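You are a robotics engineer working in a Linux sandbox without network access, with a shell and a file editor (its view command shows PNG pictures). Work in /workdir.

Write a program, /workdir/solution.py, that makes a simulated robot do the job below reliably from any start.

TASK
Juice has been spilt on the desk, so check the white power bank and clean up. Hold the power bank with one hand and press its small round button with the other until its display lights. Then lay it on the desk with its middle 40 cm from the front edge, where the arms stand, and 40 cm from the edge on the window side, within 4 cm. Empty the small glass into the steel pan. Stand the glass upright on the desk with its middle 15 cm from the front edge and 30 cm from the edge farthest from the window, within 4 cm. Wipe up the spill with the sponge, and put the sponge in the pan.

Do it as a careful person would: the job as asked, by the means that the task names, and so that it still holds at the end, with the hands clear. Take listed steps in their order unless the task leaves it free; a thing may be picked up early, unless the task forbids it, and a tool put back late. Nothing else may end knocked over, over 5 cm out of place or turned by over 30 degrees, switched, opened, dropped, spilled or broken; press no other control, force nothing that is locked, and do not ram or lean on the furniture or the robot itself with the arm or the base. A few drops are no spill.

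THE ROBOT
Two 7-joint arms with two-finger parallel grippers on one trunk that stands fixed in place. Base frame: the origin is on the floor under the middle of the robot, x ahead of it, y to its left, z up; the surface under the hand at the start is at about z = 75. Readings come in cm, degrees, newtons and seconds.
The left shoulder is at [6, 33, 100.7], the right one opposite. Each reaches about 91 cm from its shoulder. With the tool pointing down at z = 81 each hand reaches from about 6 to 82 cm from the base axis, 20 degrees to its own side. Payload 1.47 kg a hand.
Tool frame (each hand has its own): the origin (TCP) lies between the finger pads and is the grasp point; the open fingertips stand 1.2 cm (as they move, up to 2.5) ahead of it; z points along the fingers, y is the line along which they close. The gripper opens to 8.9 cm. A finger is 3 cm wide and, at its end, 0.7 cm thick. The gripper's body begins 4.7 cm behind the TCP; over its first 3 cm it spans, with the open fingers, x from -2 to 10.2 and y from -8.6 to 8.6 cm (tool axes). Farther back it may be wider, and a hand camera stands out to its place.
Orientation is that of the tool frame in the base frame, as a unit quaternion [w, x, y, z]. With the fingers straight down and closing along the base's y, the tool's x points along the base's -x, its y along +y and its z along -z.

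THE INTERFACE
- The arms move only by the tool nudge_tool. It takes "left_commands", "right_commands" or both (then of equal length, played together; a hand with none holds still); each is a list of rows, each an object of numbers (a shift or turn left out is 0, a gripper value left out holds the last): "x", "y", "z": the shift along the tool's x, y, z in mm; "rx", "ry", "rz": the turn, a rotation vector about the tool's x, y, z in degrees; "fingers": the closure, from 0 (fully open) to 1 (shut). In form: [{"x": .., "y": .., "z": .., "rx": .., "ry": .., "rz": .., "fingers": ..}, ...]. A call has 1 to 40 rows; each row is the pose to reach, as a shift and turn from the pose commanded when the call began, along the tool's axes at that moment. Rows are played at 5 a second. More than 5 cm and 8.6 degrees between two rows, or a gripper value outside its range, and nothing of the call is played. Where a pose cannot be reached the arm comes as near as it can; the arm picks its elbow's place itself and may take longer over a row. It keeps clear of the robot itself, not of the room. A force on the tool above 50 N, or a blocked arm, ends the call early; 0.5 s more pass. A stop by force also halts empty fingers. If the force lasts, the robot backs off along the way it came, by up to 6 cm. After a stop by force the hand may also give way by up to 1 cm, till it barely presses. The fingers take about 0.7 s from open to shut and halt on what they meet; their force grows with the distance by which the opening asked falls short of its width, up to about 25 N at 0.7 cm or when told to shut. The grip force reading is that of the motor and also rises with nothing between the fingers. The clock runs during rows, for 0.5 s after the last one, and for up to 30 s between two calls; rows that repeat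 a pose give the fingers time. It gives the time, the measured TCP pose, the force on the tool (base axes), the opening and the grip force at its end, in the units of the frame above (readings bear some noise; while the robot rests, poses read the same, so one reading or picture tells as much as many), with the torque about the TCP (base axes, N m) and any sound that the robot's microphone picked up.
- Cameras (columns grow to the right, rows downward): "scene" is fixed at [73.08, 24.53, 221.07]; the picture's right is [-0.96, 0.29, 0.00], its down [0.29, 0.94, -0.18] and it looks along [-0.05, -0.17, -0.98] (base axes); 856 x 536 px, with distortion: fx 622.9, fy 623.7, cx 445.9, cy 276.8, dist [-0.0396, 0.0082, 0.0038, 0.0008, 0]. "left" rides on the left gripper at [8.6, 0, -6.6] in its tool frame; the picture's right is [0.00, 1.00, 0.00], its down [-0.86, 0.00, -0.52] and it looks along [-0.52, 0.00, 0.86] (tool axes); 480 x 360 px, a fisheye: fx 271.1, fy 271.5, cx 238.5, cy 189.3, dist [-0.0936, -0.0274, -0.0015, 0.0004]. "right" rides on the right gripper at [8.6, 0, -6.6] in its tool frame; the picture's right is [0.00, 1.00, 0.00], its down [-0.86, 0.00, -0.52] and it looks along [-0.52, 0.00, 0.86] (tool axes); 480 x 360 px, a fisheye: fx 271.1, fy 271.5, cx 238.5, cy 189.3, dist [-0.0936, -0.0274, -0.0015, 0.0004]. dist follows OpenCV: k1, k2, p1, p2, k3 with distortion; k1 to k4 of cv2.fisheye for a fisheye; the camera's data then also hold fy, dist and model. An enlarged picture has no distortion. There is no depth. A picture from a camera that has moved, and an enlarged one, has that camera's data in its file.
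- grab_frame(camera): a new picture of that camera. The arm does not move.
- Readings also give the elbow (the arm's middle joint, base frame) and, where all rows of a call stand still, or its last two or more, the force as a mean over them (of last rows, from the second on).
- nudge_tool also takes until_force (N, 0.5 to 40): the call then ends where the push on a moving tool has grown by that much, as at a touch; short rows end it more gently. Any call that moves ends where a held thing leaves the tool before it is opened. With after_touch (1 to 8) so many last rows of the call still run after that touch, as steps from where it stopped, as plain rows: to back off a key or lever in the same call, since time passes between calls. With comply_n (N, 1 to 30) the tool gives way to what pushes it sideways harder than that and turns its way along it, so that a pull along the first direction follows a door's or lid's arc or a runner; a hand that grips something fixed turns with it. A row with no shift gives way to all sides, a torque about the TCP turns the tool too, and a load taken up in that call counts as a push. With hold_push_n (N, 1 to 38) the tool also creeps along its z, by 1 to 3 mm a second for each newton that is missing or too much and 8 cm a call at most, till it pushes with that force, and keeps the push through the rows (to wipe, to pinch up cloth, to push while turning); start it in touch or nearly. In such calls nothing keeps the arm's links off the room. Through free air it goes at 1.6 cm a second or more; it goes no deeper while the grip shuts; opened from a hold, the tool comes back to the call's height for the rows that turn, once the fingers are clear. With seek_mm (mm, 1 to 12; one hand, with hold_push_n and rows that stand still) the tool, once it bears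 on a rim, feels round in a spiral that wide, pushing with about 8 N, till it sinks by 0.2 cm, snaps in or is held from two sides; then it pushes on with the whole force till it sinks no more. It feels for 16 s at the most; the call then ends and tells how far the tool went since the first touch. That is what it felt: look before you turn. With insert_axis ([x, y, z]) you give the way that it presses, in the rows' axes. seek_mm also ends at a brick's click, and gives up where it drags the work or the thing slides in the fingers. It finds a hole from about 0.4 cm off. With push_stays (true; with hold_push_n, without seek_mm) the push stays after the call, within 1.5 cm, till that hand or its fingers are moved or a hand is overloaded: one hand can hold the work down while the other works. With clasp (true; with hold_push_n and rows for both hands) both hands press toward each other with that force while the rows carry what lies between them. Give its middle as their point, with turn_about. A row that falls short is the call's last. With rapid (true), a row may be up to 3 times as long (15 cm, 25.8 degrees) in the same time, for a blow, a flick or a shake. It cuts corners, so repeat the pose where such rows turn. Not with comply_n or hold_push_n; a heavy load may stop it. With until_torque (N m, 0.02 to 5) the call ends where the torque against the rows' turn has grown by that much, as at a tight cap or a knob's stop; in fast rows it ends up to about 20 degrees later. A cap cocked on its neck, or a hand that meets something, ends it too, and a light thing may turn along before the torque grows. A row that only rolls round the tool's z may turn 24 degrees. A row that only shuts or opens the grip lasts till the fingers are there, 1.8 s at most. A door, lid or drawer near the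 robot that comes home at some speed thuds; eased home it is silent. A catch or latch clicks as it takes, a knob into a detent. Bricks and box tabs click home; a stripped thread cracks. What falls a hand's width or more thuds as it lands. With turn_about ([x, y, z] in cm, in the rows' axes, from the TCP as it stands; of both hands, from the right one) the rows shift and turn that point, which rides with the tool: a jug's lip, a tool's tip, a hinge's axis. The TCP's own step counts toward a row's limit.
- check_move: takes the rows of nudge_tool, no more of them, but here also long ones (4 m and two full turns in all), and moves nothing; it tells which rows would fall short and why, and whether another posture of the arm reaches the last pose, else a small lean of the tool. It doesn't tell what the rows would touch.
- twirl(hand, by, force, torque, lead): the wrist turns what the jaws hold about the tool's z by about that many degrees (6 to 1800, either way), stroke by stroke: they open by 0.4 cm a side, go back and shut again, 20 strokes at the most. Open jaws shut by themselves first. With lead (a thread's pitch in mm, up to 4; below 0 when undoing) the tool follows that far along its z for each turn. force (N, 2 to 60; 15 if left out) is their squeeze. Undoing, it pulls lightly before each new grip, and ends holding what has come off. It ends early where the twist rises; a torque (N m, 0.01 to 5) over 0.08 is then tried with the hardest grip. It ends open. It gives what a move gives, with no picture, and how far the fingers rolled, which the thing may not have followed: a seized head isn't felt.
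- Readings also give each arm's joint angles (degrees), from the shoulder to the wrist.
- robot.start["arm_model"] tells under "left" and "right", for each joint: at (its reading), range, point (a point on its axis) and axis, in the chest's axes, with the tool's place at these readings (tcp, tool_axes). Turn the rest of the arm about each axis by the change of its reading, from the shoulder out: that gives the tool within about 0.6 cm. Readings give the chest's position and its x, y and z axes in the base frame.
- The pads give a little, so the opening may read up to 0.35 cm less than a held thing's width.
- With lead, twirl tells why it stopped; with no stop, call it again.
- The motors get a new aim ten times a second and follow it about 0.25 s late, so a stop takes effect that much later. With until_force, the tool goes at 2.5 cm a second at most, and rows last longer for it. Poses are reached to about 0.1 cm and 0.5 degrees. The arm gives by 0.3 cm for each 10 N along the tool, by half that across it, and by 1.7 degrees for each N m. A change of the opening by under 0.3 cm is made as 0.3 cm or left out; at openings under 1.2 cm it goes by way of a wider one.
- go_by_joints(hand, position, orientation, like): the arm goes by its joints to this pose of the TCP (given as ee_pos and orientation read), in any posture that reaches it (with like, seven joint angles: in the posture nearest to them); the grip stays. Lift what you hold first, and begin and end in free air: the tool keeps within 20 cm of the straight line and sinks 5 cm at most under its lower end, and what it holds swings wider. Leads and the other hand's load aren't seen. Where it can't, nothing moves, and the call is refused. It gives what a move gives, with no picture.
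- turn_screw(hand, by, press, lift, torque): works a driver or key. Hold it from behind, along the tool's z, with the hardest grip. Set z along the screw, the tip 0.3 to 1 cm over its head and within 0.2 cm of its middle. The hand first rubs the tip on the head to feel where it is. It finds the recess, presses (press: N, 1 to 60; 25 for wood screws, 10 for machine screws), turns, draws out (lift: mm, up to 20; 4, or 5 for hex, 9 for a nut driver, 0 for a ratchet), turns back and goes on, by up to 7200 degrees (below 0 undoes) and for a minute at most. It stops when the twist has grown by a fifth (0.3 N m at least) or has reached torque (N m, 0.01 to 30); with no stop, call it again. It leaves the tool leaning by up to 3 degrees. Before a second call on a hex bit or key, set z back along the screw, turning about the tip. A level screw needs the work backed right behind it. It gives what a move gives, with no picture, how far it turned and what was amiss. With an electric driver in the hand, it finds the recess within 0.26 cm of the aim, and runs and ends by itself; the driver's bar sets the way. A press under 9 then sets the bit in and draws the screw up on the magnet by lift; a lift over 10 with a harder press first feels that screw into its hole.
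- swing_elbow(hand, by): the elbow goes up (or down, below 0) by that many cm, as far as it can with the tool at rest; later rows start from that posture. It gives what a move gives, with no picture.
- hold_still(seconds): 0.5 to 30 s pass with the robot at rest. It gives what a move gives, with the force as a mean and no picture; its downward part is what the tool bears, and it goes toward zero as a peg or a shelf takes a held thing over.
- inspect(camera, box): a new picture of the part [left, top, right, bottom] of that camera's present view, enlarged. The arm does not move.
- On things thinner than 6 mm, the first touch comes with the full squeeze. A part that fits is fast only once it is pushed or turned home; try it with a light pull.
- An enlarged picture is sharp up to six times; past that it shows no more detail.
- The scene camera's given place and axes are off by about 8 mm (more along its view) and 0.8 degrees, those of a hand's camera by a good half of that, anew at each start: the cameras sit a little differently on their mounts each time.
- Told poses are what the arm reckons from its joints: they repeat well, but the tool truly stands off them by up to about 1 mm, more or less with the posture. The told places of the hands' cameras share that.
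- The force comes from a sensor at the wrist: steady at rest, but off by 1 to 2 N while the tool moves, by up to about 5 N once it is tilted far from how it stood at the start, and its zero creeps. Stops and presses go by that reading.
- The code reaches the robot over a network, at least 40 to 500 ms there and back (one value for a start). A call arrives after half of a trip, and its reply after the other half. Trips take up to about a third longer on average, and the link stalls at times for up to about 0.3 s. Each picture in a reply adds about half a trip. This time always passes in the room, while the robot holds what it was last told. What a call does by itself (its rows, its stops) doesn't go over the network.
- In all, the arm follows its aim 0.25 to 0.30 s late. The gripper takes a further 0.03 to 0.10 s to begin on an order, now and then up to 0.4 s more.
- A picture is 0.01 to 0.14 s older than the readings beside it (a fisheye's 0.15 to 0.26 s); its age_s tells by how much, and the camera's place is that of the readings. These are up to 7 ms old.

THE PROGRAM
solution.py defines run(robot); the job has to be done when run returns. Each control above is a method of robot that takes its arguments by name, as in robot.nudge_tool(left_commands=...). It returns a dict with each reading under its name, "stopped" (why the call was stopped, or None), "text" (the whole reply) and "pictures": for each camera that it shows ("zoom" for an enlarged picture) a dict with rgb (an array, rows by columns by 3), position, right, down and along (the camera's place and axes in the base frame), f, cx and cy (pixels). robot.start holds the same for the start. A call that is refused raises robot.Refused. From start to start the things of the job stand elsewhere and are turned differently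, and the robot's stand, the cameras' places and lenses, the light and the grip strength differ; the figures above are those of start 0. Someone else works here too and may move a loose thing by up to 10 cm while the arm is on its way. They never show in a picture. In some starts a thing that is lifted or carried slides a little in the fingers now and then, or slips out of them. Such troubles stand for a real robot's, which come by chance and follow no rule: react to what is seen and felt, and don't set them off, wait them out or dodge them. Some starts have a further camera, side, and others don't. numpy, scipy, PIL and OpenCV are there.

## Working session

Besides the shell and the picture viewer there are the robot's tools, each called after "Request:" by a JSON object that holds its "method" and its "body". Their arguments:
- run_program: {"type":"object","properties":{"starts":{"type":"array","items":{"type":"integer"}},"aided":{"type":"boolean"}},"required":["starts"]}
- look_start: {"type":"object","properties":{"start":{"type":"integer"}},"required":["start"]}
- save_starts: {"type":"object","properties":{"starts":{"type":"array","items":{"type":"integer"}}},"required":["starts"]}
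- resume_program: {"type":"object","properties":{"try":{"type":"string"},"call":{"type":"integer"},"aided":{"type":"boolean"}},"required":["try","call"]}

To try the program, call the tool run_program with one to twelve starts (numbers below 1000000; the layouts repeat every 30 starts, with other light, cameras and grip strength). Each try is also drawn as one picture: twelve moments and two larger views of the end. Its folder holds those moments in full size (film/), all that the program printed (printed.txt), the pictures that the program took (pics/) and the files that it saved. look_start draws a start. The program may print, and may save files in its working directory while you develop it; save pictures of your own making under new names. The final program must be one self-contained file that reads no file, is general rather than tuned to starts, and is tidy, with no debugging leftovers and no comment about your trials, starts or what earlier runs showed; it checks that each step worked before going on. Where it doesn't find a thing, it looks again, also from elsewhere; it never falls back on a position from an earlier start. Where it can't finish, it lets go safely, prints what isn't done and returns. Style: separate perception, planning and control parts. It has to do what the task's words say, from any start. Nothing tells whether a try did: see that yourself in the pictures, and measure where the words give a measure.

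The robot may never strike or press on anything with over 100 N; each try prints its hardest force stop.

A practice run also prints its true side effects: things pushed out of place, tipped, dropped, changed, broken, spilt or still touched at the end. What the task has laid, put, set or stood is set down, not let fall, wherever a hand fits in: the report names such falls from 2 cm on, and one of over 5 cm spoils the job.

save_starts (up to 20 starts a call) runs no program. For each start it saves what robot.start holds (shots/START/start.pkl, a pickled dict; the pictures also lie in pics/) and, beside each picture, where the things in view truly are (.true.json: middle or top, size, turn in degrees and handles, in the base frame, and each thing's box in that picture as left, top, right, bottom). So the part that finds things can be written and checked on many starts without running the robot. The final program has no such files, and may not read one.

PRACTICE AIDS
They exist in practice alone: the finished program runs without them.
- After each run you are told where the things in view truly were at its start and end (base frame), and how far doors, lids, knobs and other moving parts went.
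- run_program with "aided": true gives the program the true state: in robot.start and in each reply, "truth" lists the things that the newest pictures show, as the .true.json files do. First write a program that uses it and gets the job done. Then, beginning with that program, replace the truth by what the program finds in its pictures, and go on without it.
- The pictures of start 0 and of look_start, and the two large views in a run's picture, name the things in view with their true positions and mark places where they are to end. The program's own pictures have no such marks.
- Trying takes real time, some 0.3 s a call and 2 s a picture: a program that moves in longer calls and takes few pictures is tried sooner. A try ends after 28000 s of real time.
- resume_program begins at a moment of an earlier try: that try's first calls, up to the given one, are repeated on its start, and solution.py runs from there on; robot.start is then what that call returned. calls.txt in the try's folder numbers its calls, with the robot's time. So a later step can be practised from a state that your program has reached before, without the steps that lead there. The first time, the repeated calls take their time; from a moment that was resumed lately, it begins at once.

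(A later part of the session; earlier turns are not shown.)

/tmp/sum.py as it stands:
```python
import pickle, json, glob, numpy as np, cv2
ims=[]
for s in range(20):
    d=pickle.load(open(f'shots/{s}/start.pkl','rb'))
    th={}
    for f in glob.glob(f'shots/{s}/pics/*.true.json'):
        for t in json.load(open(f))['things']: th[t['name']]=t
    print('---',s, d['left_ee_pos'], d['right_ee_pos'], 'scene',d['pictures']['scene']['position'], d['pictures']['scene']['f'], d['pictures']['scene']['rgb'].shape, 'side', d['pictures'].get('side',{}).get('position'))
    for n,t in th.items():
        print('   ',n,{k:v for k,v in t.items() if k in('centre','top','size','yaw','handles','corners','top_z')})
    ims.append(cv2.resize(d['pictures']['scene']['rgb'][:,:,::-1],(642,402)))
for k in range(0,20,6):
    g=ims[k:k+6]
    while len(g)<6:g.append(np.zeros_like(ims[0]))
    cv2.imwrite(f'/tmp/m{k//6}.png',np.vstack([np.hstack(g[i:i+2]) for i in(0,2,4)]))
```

View /tmp/m0.png

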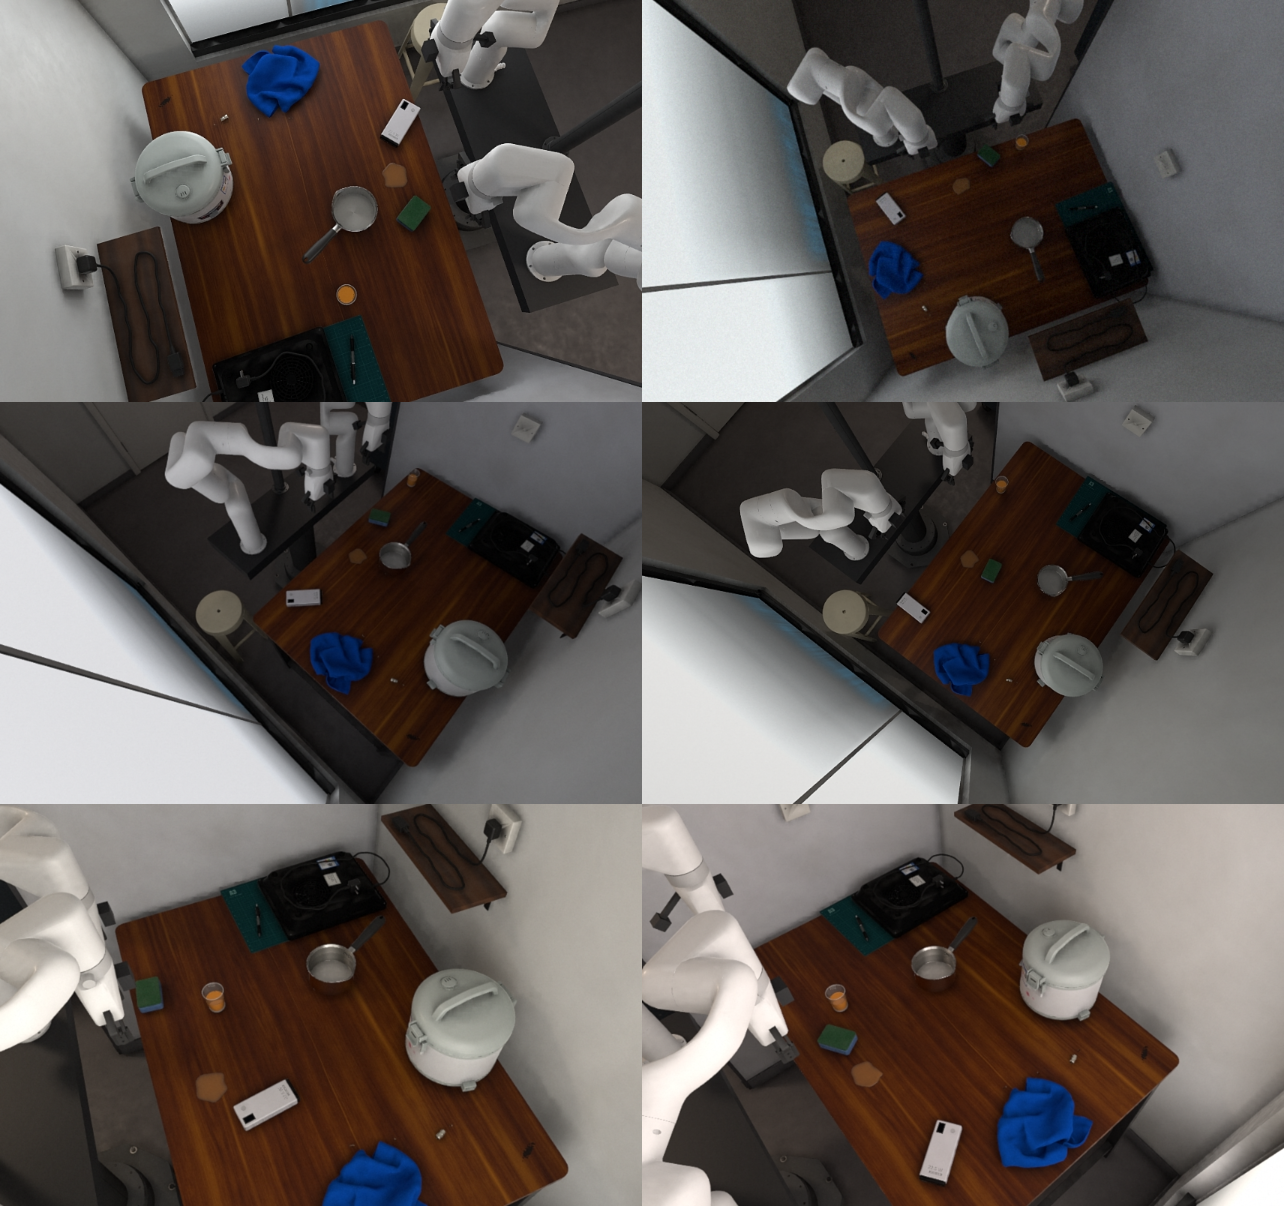

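View /tmp/m1.png

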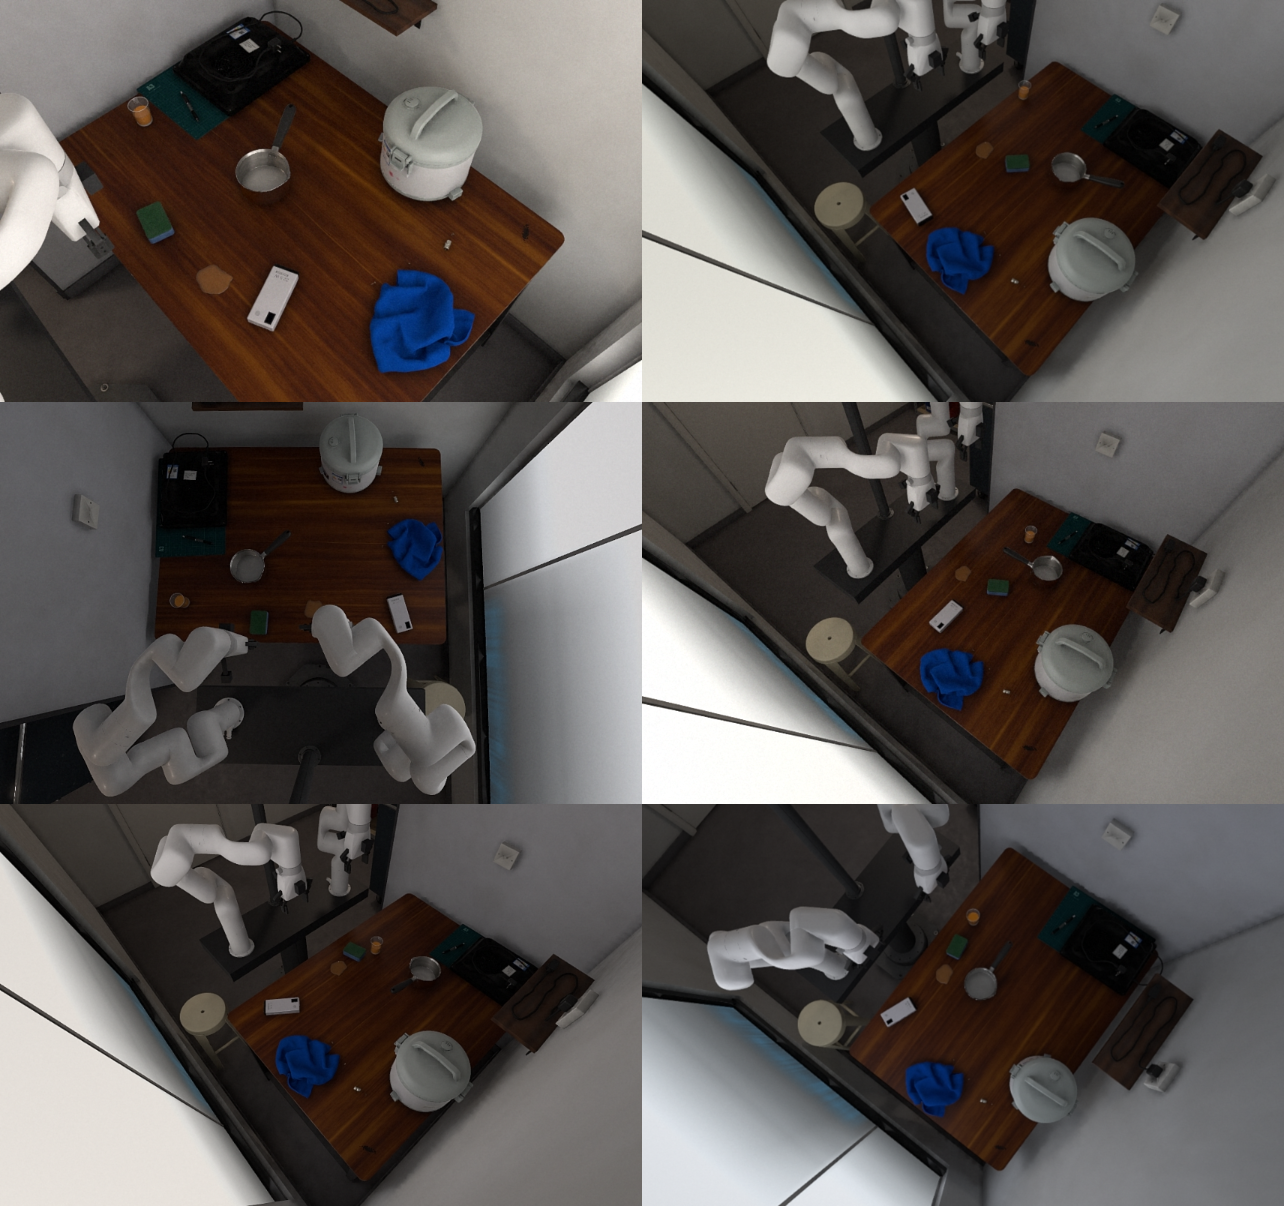

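View /tmp/m2.png

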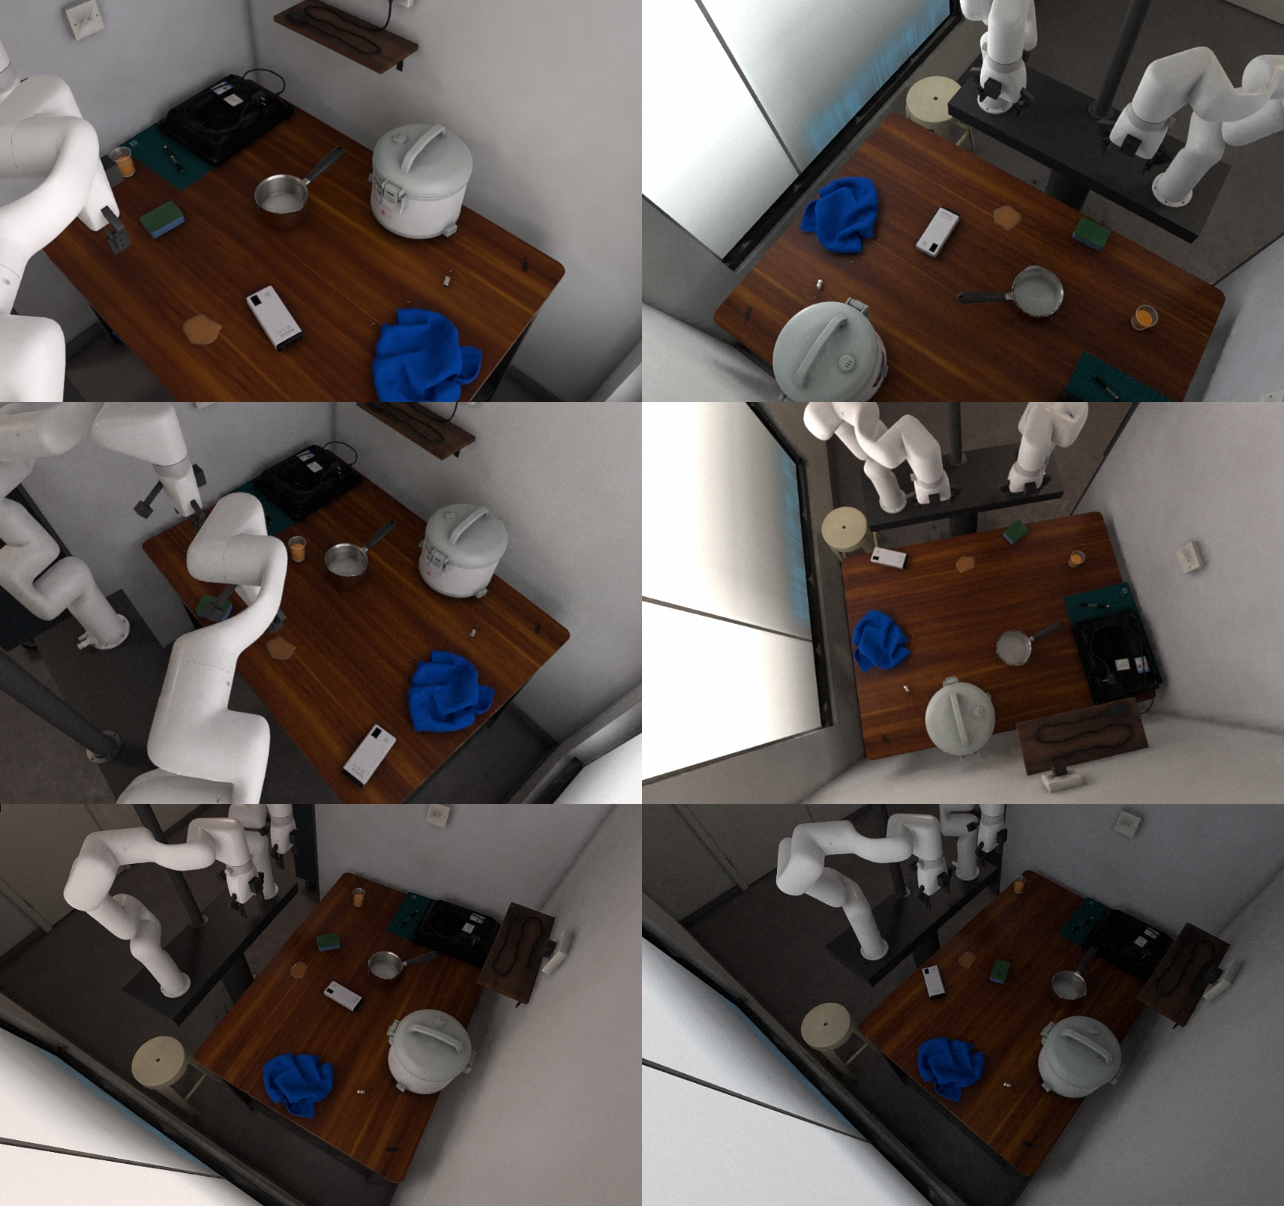

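Request:
{"method": "save_starts", "body": {"starts": [20,21,22,23,24,25,26,27,28,29]}}

```text
shots/20: start.pkl, pics/000_scene.true.json, pics/000_right.true.json, pics/000_left.true.json, pics/000_side.true.json
shots/21: start.pkl, pics/000_scene.true.json, pics/000_right.true.json, pics/000_left.true.json, pics/000_side.true.json
shots/22: start.pkl, pics/000_scene.true.json, pics/000_right.true.json, pics/000_left.true.json, pics/000_side.true.json
shots/23: start.pkl, pics/000_scene.true.json, pics/000_right.true.json, pics/000_left.true.json, pics/000_side.true.json
shots/24: start.pkl, pics/000_scene.true.json, pics/000_right.true.json, pics/000_left.true.json, pics/000_side.true.json
shots/25: start.pkl, pics/000_scene.true.json, pics/000_right.true.json, pics/000_left.true.json, pics/000_side.true.json
shots/26: start.pkl, pics/000_scene.true.json, pics/000_right.true.json, pics/000_left.true.json, pics/000_side.true.json
shots/27: start.pkl, pics/000_scene.true.json, pics/000_right.true.json, pics/000_left.true.json, pics/000_side.true.json
shots/28: start.pkl, pics/000_scene.true.json, pics/000_right.true.json, pics/000_left.true.json, pics/000_side.true.json
shots/29: start.pkl, pics/000_scene.true.json, pics/000_right.true.json, pics/000_left.true.json, pics/000_side.true.json
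```

```bash
cd /workdir; sed -i 's/range(20)/range(18,30)/; s/range(0,20,6)/range(0,12,6)/' /tmp/sum.py; python3 /tmp/sum.py | tail -n +16; python3 - <<'E'
import pickle, numpy as np, cv2
ims=[]
for s in range(1,7):
    d=pickle.load(open(f'shots/{s}/start.pkl','rb'))
    ims.append(np.hstack([d['pictures'][c]['rgb'][:,:,::-1] for c in('right','left')]))
cv2.imwrite('/tmp/h.png',np.hstack([np.vstack(ims[:3]),np.vstack(ims[3:])]))
E
```

```text
--- 20 [34.3, 18.88, 119.47] [36.62, -13.87, 109.91] scene [108.19 -72.51 194.64] 399.7 (536, 856, 3) side [ 93.42  -4.75 220.09]
    power bank {'centre': [63.6, -15.2, 76.2], 'size': [15.3, 6.6, 2.4], 'yaw': -28.0}
    repair desk {'top': [77.2, -5.0, 75.0], 'size': [116.0, 82.0], 'yaw': -90.0}
    small glass {'centre': [38.8, 33.6, 78.6], 'size': [5.8, 5.7, 7.2], 'yaw': -171.0}
    milk pan {'centre': [65.4, 7.2, 79.9], 'size': [28.8, 14.5, 9.8], 'yaw': 7.0, 'handles': [[73.8, 8.6, 82.6]]}
    sponge {'centre': [40.2, -0.2, 76.6], 'corners': [[44.5, 3.1, 75.3], [38.8, 5.0, 75.3], [35.9, -3.5, 75.3], [41.6, -5.4, 76.8]], 'top_z': 78.2}
    spare pan {'top': [57.9, 6.6, 75.5], 'size': [9.3, 9.3], 'yaw': 7.0}
--- 21 [35.01, 17.5, 118.14] [34.77, -18.12, 110.68] scene [ 45.68 -72.25 196.15] 686.0 (536, 856, 3) side [ 82.3  -14.66 218.99]
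    power bank {'centre': [51.4, -31.1, 76.2], 'size': [15.3, 6.6, 2.4], 'yaw': -66.0}
    power bank button {'centre': [50.4, -25.3, 77.5]}
    repair desk {'top': [77.2, -5.0, 75.0], 'size': [116.0, 82.0], 'yaw': -90.0}
    small glass {'centre': [53.4, 47.7, 78.6], 'size': [5.8, 5.7, 7.2], 'yaw': -68.0}
    milk pan {'centre': [83.5, 6.1, 79.9], 'size': [28.8, 14.5, 9.8], 'yaw': -173.0, 'handles': [[75.1, 4.7, 82.6]]}
    sponge {'centre': [61.6, 12.6, 76.6], 'corners': [[66.4, 10.1, 76.8], [62.1, 18.0, 75.3], [56.8, 15.1, 76.7], [61.1, 7.2, 75.3]], 'top_z': 78.2}
    spare pan {'top': [91.0, 6.6, 75.5], 'size': [9.3, 9.3], 'yaw': -173.0}
--- 22 [35.45, 16.53, 117.6] [37.31, -11.91, 114.82] scene [ 36.55 -76.51 193.37] 665.5 (536, 856, 3) side [ 71.56  36.1  218.24]
    power bank {'centre': [41.0, -25.1, 76.2], 'size': [15.3, 6.6, 2.4], 'yaw': -69.0}
    power bank button {'centre': [40.3, -19.3, 77.5]}
    repair desk {'top': [77.2, 0.0, 75.0], 'size': [116.0, 82.0], 'yaw': -90.0}
    small glass {'centre': [49.3, 27.0, 78.6], 'size': [5.8, 5.7, 7.2], 'yaw': 59.0}
    milk pan {'centre': [67.1, 8.0, 79.9], 'size': [28.8, 14.5, 9.8], 'yaw': -99.0, 'handles': [[66.0, -0.4, 82.6]]}
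    sponge {'centre': [38.0, -8.3, 76.6], 'corners': [[41.6, -12.3, 75.3], [40.3, -3.4, 75.3], [34.4, -4.3, 75.3], [35.7, -13.2, 75.3]], 'top_z': 78.2}
    spare pan {'top': [68.6, 15.4, 75.5], 'size': [9.3, 9.3], 'yaw': -99.0}
--- 23 [34.12, 19.23, 112.26] [37.56, -11.05, 117.95] scene [ 87.49 -68.3  195.2 ] 458.8 (536, 856, 3) side [ 67.51   2.72 216.98]
    power bank {'centre': [65.3, -24.4, 76.2], 'size': [15.3, 6.6, 2.4], 'yaw': 144.0}
    repair desk {'top': [77.2, 0.0, 75.0], 'size': [116.0, 82.0], 'yaw': -90.0}
    small glass {'centre': [57.9, 33.0, 78.6], 'size': [5.8, 5.7, 7.2], 'yaw': 108.0}
    milk pan {'centre': [84.0, 5.9, 79.9], 'size': [28.8, 14.5, 9.8], 'yaw': -96.0, 'handles': [[83.6, -2.7, 82.6]]}
    sponge {'centre': [64.1, 1.1, 76.6], 'corners': [[69.4, 1.9, 75.3], [65.4, 6.3, 75.3], [58.8, 0.3, 75.3], [62.8, -4.1, 75.3]], 'top_z': 78.2}
    spare pan {'top': [85.1, 13.3, 75.5], 'size': [9.3, 9.3], 'yaw': -96.0}
--- 24 [36.06, 15.28, 110.52] [36.33, -14.7, 110.27] scene [ 58.4   -4.48 222.01] 551.2 (536, 856, 3) side [ 32.05 -74.49 191.11]
    power bank {'centre': [47.7, -33.8, 76.2], 'size': [15.3, 6.6, 2.4], 'yaw': 6.0}
    repair desk {'top': [77.2, 0.0, 75.0], 'size': [116.0, 82.0], 'yaw': -90.0}
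    small glass {'centre': [38.7, 29.8, 78.6], 'size': [5.8, 5.7, 7.2], 'yaw': -128.0}
    milk pan {'centre': [86.2, 10.6, 79.9], 'size': [28.8, 14.5, 9.8], 'yaw': -71.0, 'handles': [[89.2, 2.6, 82.6]]}
    sponge {'centre': [62.9, 15.1, 76.6], 'corners': [[68.3, 15.4, 75.3], [64.6, 20.2, 75.3], [57.5, 14.7, 75.3], [61.2, 10.0, 75.3]], 'top_z': 78.2}
    spare pan {'top': [84.1, 17.8, 75.5], 'size': [9.3, 9.3], 'yaw': -71.0}
--- 25 [34.97, 17.66, 116.62] [37.44, -11.48, 110.77] scene [103.59 -72.04 193.86] 424.6 (536, 856, 3) side [ 56.51  28.75 220.24]
    power bank {'centre': [42.3, -24.0, 76.2], 'size': [15.3, 6.6, 2.4], 'yaw': -18.0}
    repair desk {'top': [77.2, 0.0, 75.0], 'size': [116.0, 82.0], 'yaw': -90.0}
    small glass {'centre': [55.7, 14.9, 78.6], 'size': [5.8, 5.7, 7.2], 'yaw': -99.0}
    milk pan {'centre': [87.5, 20.7, 79.9], 'size': [28.8, 14.5, 9.8], 'yaw': 5.0, 'handles': [[95.9, 21.8, 82.6]]}
    sponge {'centre': [64.4, 4.2, 76.6], 'corners': [[69.6, 5.6, 76.8], [61.1, 8.5, 75.3], [59.2, 2.8, 75.3], [67.7, -0.1, 75.3]], 'top_z': 78.2}
    spare pan {'top': [80.0, 20.3, 75.5], 'size': [9.3, 9.3], 'yaw': 5.0}
--- 26 [36.59, 13.96, 111.15] [36.54, -14.19, 119.93] scene [ 52.28 -81.1  195.49] 668.8 (536, 856, 3) side [ 50.37  11.73 220.96]
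    power bank {'centre': [69.8, -27.4, 76.2], 'size': [15.3, 6.6, 2.4], 'yaw': -117.0}
    power bank button {'centre': [73.6, -22.9, 77.5]}
    repair desk {'top': [82.2, -5.0, 75.0], 'size': [116.0, 82.0], 'yaw': -90.0}
    small glass {'centre': [53.4, 51.2, 78.6], 'size': [5.8, 5.7, 7.2], 'yaw': 157.0}
    milk pan {'centre': [80.7, 4.8, 79.9], 'size': [28.8, 14.5, 9.8], 'yaw': -113.0, 'handles': [[77.6, -3.2, 82.6]]}
    sponge {'centre': [44.9, 3.7, 76.6], 'corners': [[47.9, -0.8, 75.3], [47.8, 8.2, 75.3], [41.9, 8.1, 75.3], [42.0, -0.8, 75.3]], 'top_z': 78.2}
    spare pan {'top': [83.9, 11.6, 75.5], 'size': [9.3, 9.3], 'yaw': -113.0}
--- 27 [36.42, 14.36, 117.14] [36.77, -13.4, 114.11] scene [ 93.57 -70.67 197.71] 450.7 (536, 856, 3) side [110.95  14.19 215.19]
    power bank {'centre': [72.4, -25.7, 76.2], 'size': [15.3, 6.6, 2.4], 'yaw': -8.0}
    repair desk {'top': [82.2, 0.0, 75.0], 'size': [116.0, 82.0], 'yaw': -90.0}
    small glass {'centre': [62.4, 52.8, 78.6], 'size': [5.8, 5.7, 7.2], 'yaw': 90.0}
    milk pan {'centre': [77.7, 0.4, 79.9], 'size': [28.8, 14.5, 9.8], 'yaw': -168.0, 'handles': [[69.4, -1.7, 82.6]]}
    sponge {'centre': [48.8, 18.5, 76.6], 'corners': [[53.1, 15.2, 75.3], [50.2, 23.7, 75.3], [44.5, 21.8, 75.3], [47.4, 13.3, 75.3]], 'top_z': 78.2}
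    spare pan {'top': [85.1, 1.6, 75.5], 'size': [9.3, 9.3], 'yaw': -168.0}
--- 28 [37.7, 26.82, 109.36] [38.5, -7.16, 112.22] scene [ 79.78 -45.45 213.78] 457.7 (536, 856, 3) side [ 76.9   18.83 221.21]
    power bank {'centre': [62.0, -1.4, 76.2], 'size': [15.3, 6.6, 2.4], 'yaw': 116.0}
    repair desk {'top': [77.2, 0.0, 75.0], 'size': [116.0, 82.0], 'yaw': -90.0}
    small glass {'centre': [50.6, 47.0, 78.6], 'size': [5.8, 5.7, 7.2], 'yaw': 101.0}
    milk pan {'centre': [69.9, 19.7, 79.9], 'size': [28.8, 14.5, 9.8], 'yaw': -172.0, 'handles': [[61.6, 18.1, 82.6]]}
    sponge {'centre': [39.3, 29.6, 76.6], 'corners': [[43.3, 25.9, 75.3], [41.2, 34.6, 75.3], [35.4, 33.3, 75.3], [37.4, 24.5, 75.3]], 'top_z': 78.2}
    spare pan {'top': [77.4, 20.5, 75.5], 'size': [9.3, 9.3], 'yaw': -172.0}
--- 29 [41.1, 21.37, 114.85] [36.27, -14.73, 113.79] scene [ 98.37 -71.02 194.48] 418.2 (536, 856, 3) side [ 88.66   6.76 220.23]
    power bank {'centre': [36.5, -21.9, 76.2], 'size': [15.3, 6.6, 2.4], 'yaw': -44.0}
    power bank button {'centre': [33.4, -17.0, 77.5]}
    repair desk {'top': [72.2, 0.0, 75.0], 'size': [116.0, 82.0], 'yaw': -90.0}
    small glass {'centre': [51.6, 24.8, 78.6], 'size': [5.8, 5.7, 7.2], 'yaw': -101.0}
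    milk pan {'centre': [75.3, 11.0, 79.9], 'size': [28.8, 14.5, 9.8], 'yaw': 179.0, 'handles': [[66.8, 10.8, 82.6]]}
    sponge {'centre': [40.2, 16.6, 76.6], 'corners': [[44.0, 20.4, 75.3], [38.1, 21.6, 75.3], [36.4, 12.8, 75.3], [42.3, 11.6, 75.3]], 'top_z': 78.2}
    spare pan {'top': [82.8, 10.6, 75.5], 'size': [9.3, 9.3], 'yaw': 179.0}
```

View /tmp/m0.png

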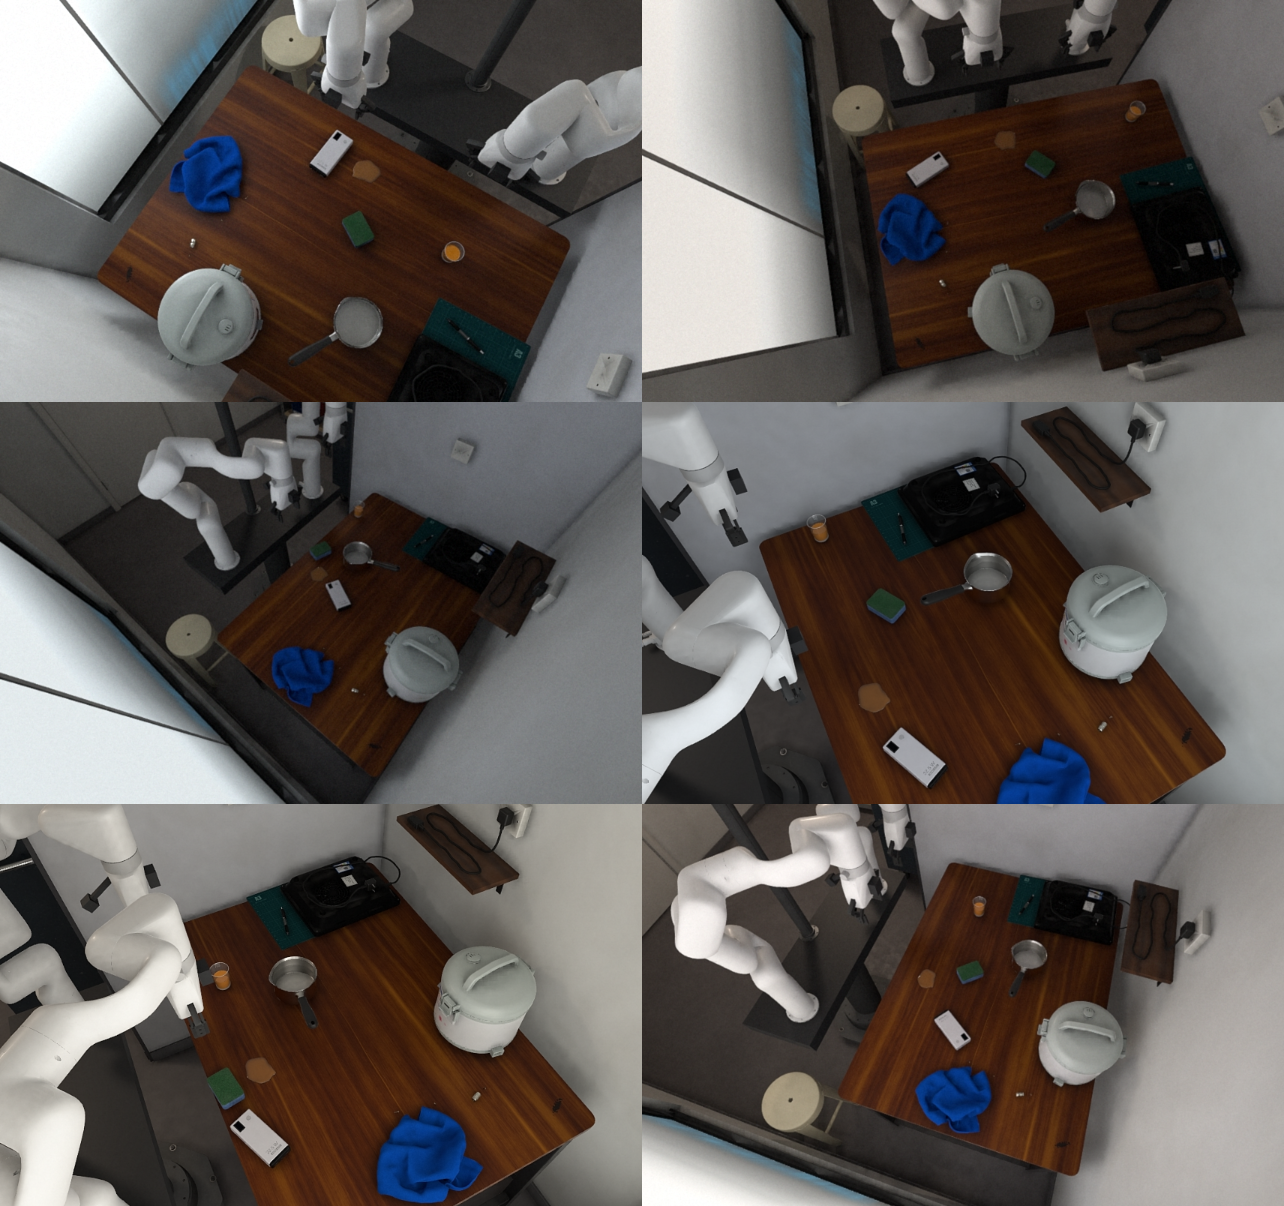

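View /tmp/m1.png

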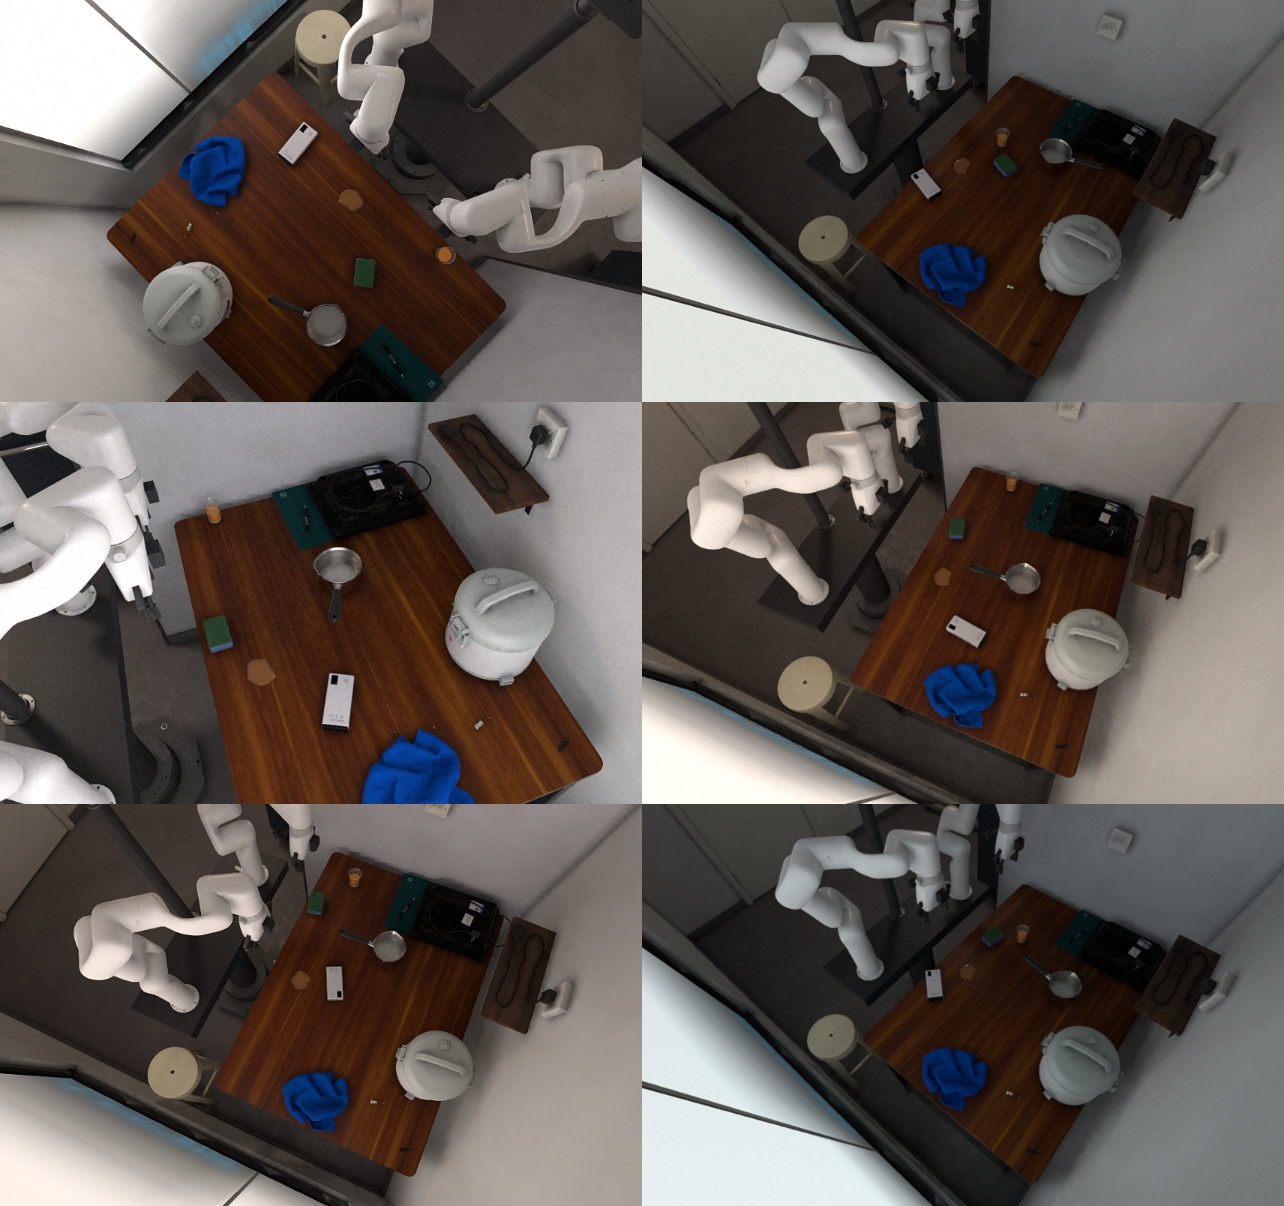

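View /tmp/h.png

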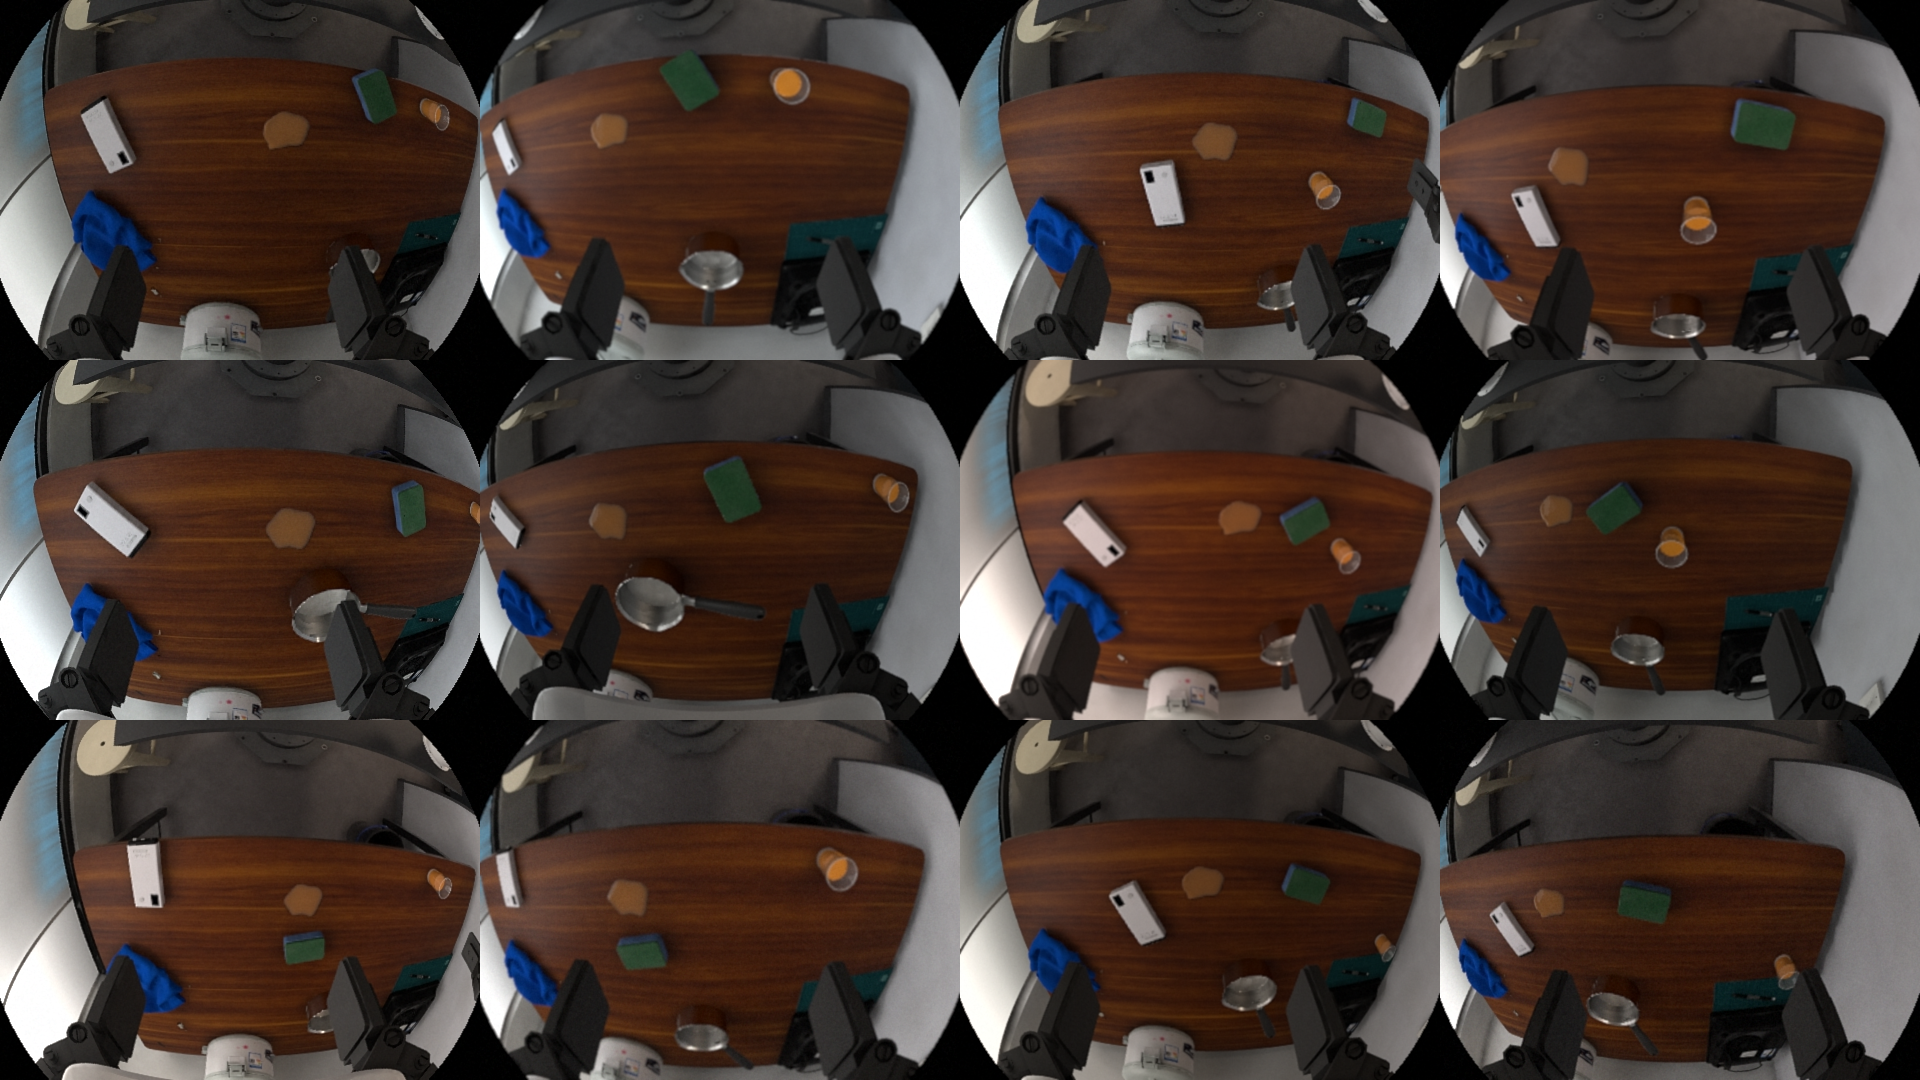

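```bash
mkdir -p /workdir/dev && cd /workdir/dev && cat > lib0.py <<'E'
import numpy as np, cv2, pickle, json, time
from scipy.spatial.transform import Rotation as Rot, Slerp

def pose(p, R):
    T=np.eye(4); T[:3,:3]=R; T[:3,3]=p; return T
def tool_R(az, tilt=0.0, roll=0.0):
    """camera side (tool x) toward azimuth az; tilt>0 swings the fingers toward that side"""
    a=np.radians(az)
    x=np.array([np.cos(a),np.sin(a),0]); z=np.array([0,0,-1.0]); y=np.cross(z,x)
    return np.column_stack([x,y,z])@Rot.from_euler('YZ',[tilt,roll],degrees=True).as_matrix()
class B:
    def __init__(s,robot):
        s.r=robot; s.last=robot.start; s.n=0
    def T(s,h):
        q=s.last[h+'_orientation']
        return pose(s.last[h+'_ee_pos'],Rot.from_quat([q[1],q[2],q[3],q[0]]).as_matrix())
    def call(s,name,**k):
        t=time.time()
        r=getattr(s.r,name)(**k)
        if 'left_ee_pos' in r: s.last=r
        return r
    def show(s,h,tag=''):
        r=s.last
        print(tag,'t',r['time_s'],h,r[h+'_ee_pos'],r[h+'_orientation'],'q',r[h+'_joint angles'],'F',r[h+'_ft_force'],r[h+'_ft_torque'],'gap',r[h+'_finger_gap'],r[h+'_grasp_force'],'stop',r.get('stopped'))
    def rows(s,h,Ts,step=3.0,ang=7.0):
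        out=[];A=s.T(h)
        for Bt in Ts:
            rv=Rot.from_matrix(A[:3,:3].T@Bt[:3,:3]).as_rotvec()
            n=max(1,int(np.ceil(max(np.linalg.norm(Bt[:3,3]-A[:3,3])/step,np.degrees(np.linalg.norm(rv))/ang))))
            for i in range(1,n+1):
                out.append(pose(A[:3,3]+(Bt[:3,3]-A[:3,3])*i/n,A[:3,:3]@Rot.from_rotvec(rv*i/n).as_matrix()))
            A=Bt
        return out
    def enc(s,h,Ts,fingers=None):
        I=np.linalg.inv(s.T(h)); out=[]
        for T in Ts:
            D=I@T; rv=np.degrees(Rot.from_matrix(D[:3,:3]).as_rotvec())
            d=dict(x=D[0,3]*10,y=D[1,3]*10,z=D[2,3]*10,rx=rv[0],ry=rv[1],rz=rv[2])
            if fingers is not None:d['fingers']=fingers
            out.append({k:float(v) for k,v in d.items()})
        return out
    def move(s,h,Ts,step=3.0,ang=7.0,fingers=None,**k):
        if not isinstance(Ts,list):Ts=[Ts]
        P=s.rows(h,Ts,step,ang)
        for i in range(0,len(P),20 if ang>4 else 40):
            r=s.call('nudge_tool',**{h+'_commands':s.enc(h,P[i:i+(20 if ang>4 else 40)],fingers)},**k)
            if r['stopped']:break
        return r
    def grip(s,h,f,n=1):
        return s.call('nudge_tool',**{h+'_commands':[dict(fingers=f)]*n})
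    def joints(s,h,T,like=None):
        q=Rot.from_matrix(T[:3,:3]).as_quat()
        k=dict(like=[float(v) for v in like]) if like is not None else {}
        return s.call('go_by_joints',hand=h,position=[float(v) for v in T[:3,3]],orientation=[float(v) for v in (q[3],q[0],q[1],q[2])],**k)
    def truth(s,name):
        if not hasattr(s,'tr'): s.tr={t['name']:t for t in s.r.start['truth']}
        for t in s.last.get('truth',[]): s.tr[t['name']]=t
        return s.tr[name]
def project(p,X):
    X=np.atleast_2d(X)-p['position']
    c=np.stack([X@p['right'],X@p['down'],X@p['along']],-1)
    d=p.get('dist'); fy=p.get('fy',p['f'])
    if p.get('model')=='fisheye':
        r=np.hypot(c[...,0],c[...,1])+1e-9; th=np.arctan2(r,c[...,2]); t2=th*th
        k=th*(1+t2*(d[0]+t2*(d[1]+t2*(d[2]+t2*d[3]))))/r
        x,y=c[...,0]*k,c[...,1]*k
    else:
        x,y=c[...,0]/c[...,2],c[...,1]/c[...,2]
        if d is not None:
            r2=x*x+y*y;k=1+r2*(d[0]+r2*(d[1]+r2*d[4]))
            x,y=x*k+2*d[2]*x*y+d[3]*(r2+2*x*x),y*k+d[2]*(r2+2*y*y)+2*d[3]*x*y
    return np.stack([x*p['f']+p['cx'],y*fy+p['cy']],-1)
def zoom(b,cam,X,half):
    p=b.call('grab_frame',camera=cam)['pictures'][cam]
    u,v=project(p,np.array(X,float))[0]
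    h,w=p['rgb'].shape[:2]
    box=[int(max(0,u-half)),int(max(0,v-half*.75)),int(min(w,u+half)),int(min(h,v+half*.75))]
    return b.call('inspect',camera=cam,box=box)
E
cat > e1.py <<'E'
def run(robot):
    b=B(robot)
    print(robot.start['truth'])
    r=zoom(b,'scene',b.T('left')[:3,3]+[0,0,10],90)
    print(r.keys(), {k:(v if k!='rgb' else v.shape) for k,v in r['pictures']['zoom'].items()})
    print(r['text'])
    pb=b.truth('power bank')
    c=np.array(pb['centre'])
    T=pose(c+[0,0,14],tool_R(180))
    r=b.call('check_move',right_commands=b.enc('right',[T])); print(r)
    r=b.move('right',T); print(r['text'], r['pictures'].keys()); b.show('right')
    r=zoom(b,'right',c,110)
    T=pose([50,0,95],tool_R(90))
    r=b.call('check_move',left_commands=b.enc('left',[T])); print(r)
    T=pose([50,10,95],tool_R(90))
    b.move('left',T); b.show('left')
    r=zoom(b,'scene',b.T('left')[:3,3]+[0,0,8],70)
    b.move('right',pose([50,-22,98],tool_R(180))); b.show('right')
    b.move('right',pose([50,-22,98],tool_R(-90,-40))); b.show('right')
    b.call('grab_frame',camera='right')
    b.grip('left',1.0); b.show('left')
    b.call('grab_frame',camera='right')
    b.move('left',pose([50,10,95],tool_R(0))); b.show('left')
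    b.call('grab_frame',camera='right')
    b.grip('left',0.0); b.show('left')
    b.call('grab_frame',camera='right')
E
cat lib0.py e1.py > ../solution.py
```

```text
(no output)
```

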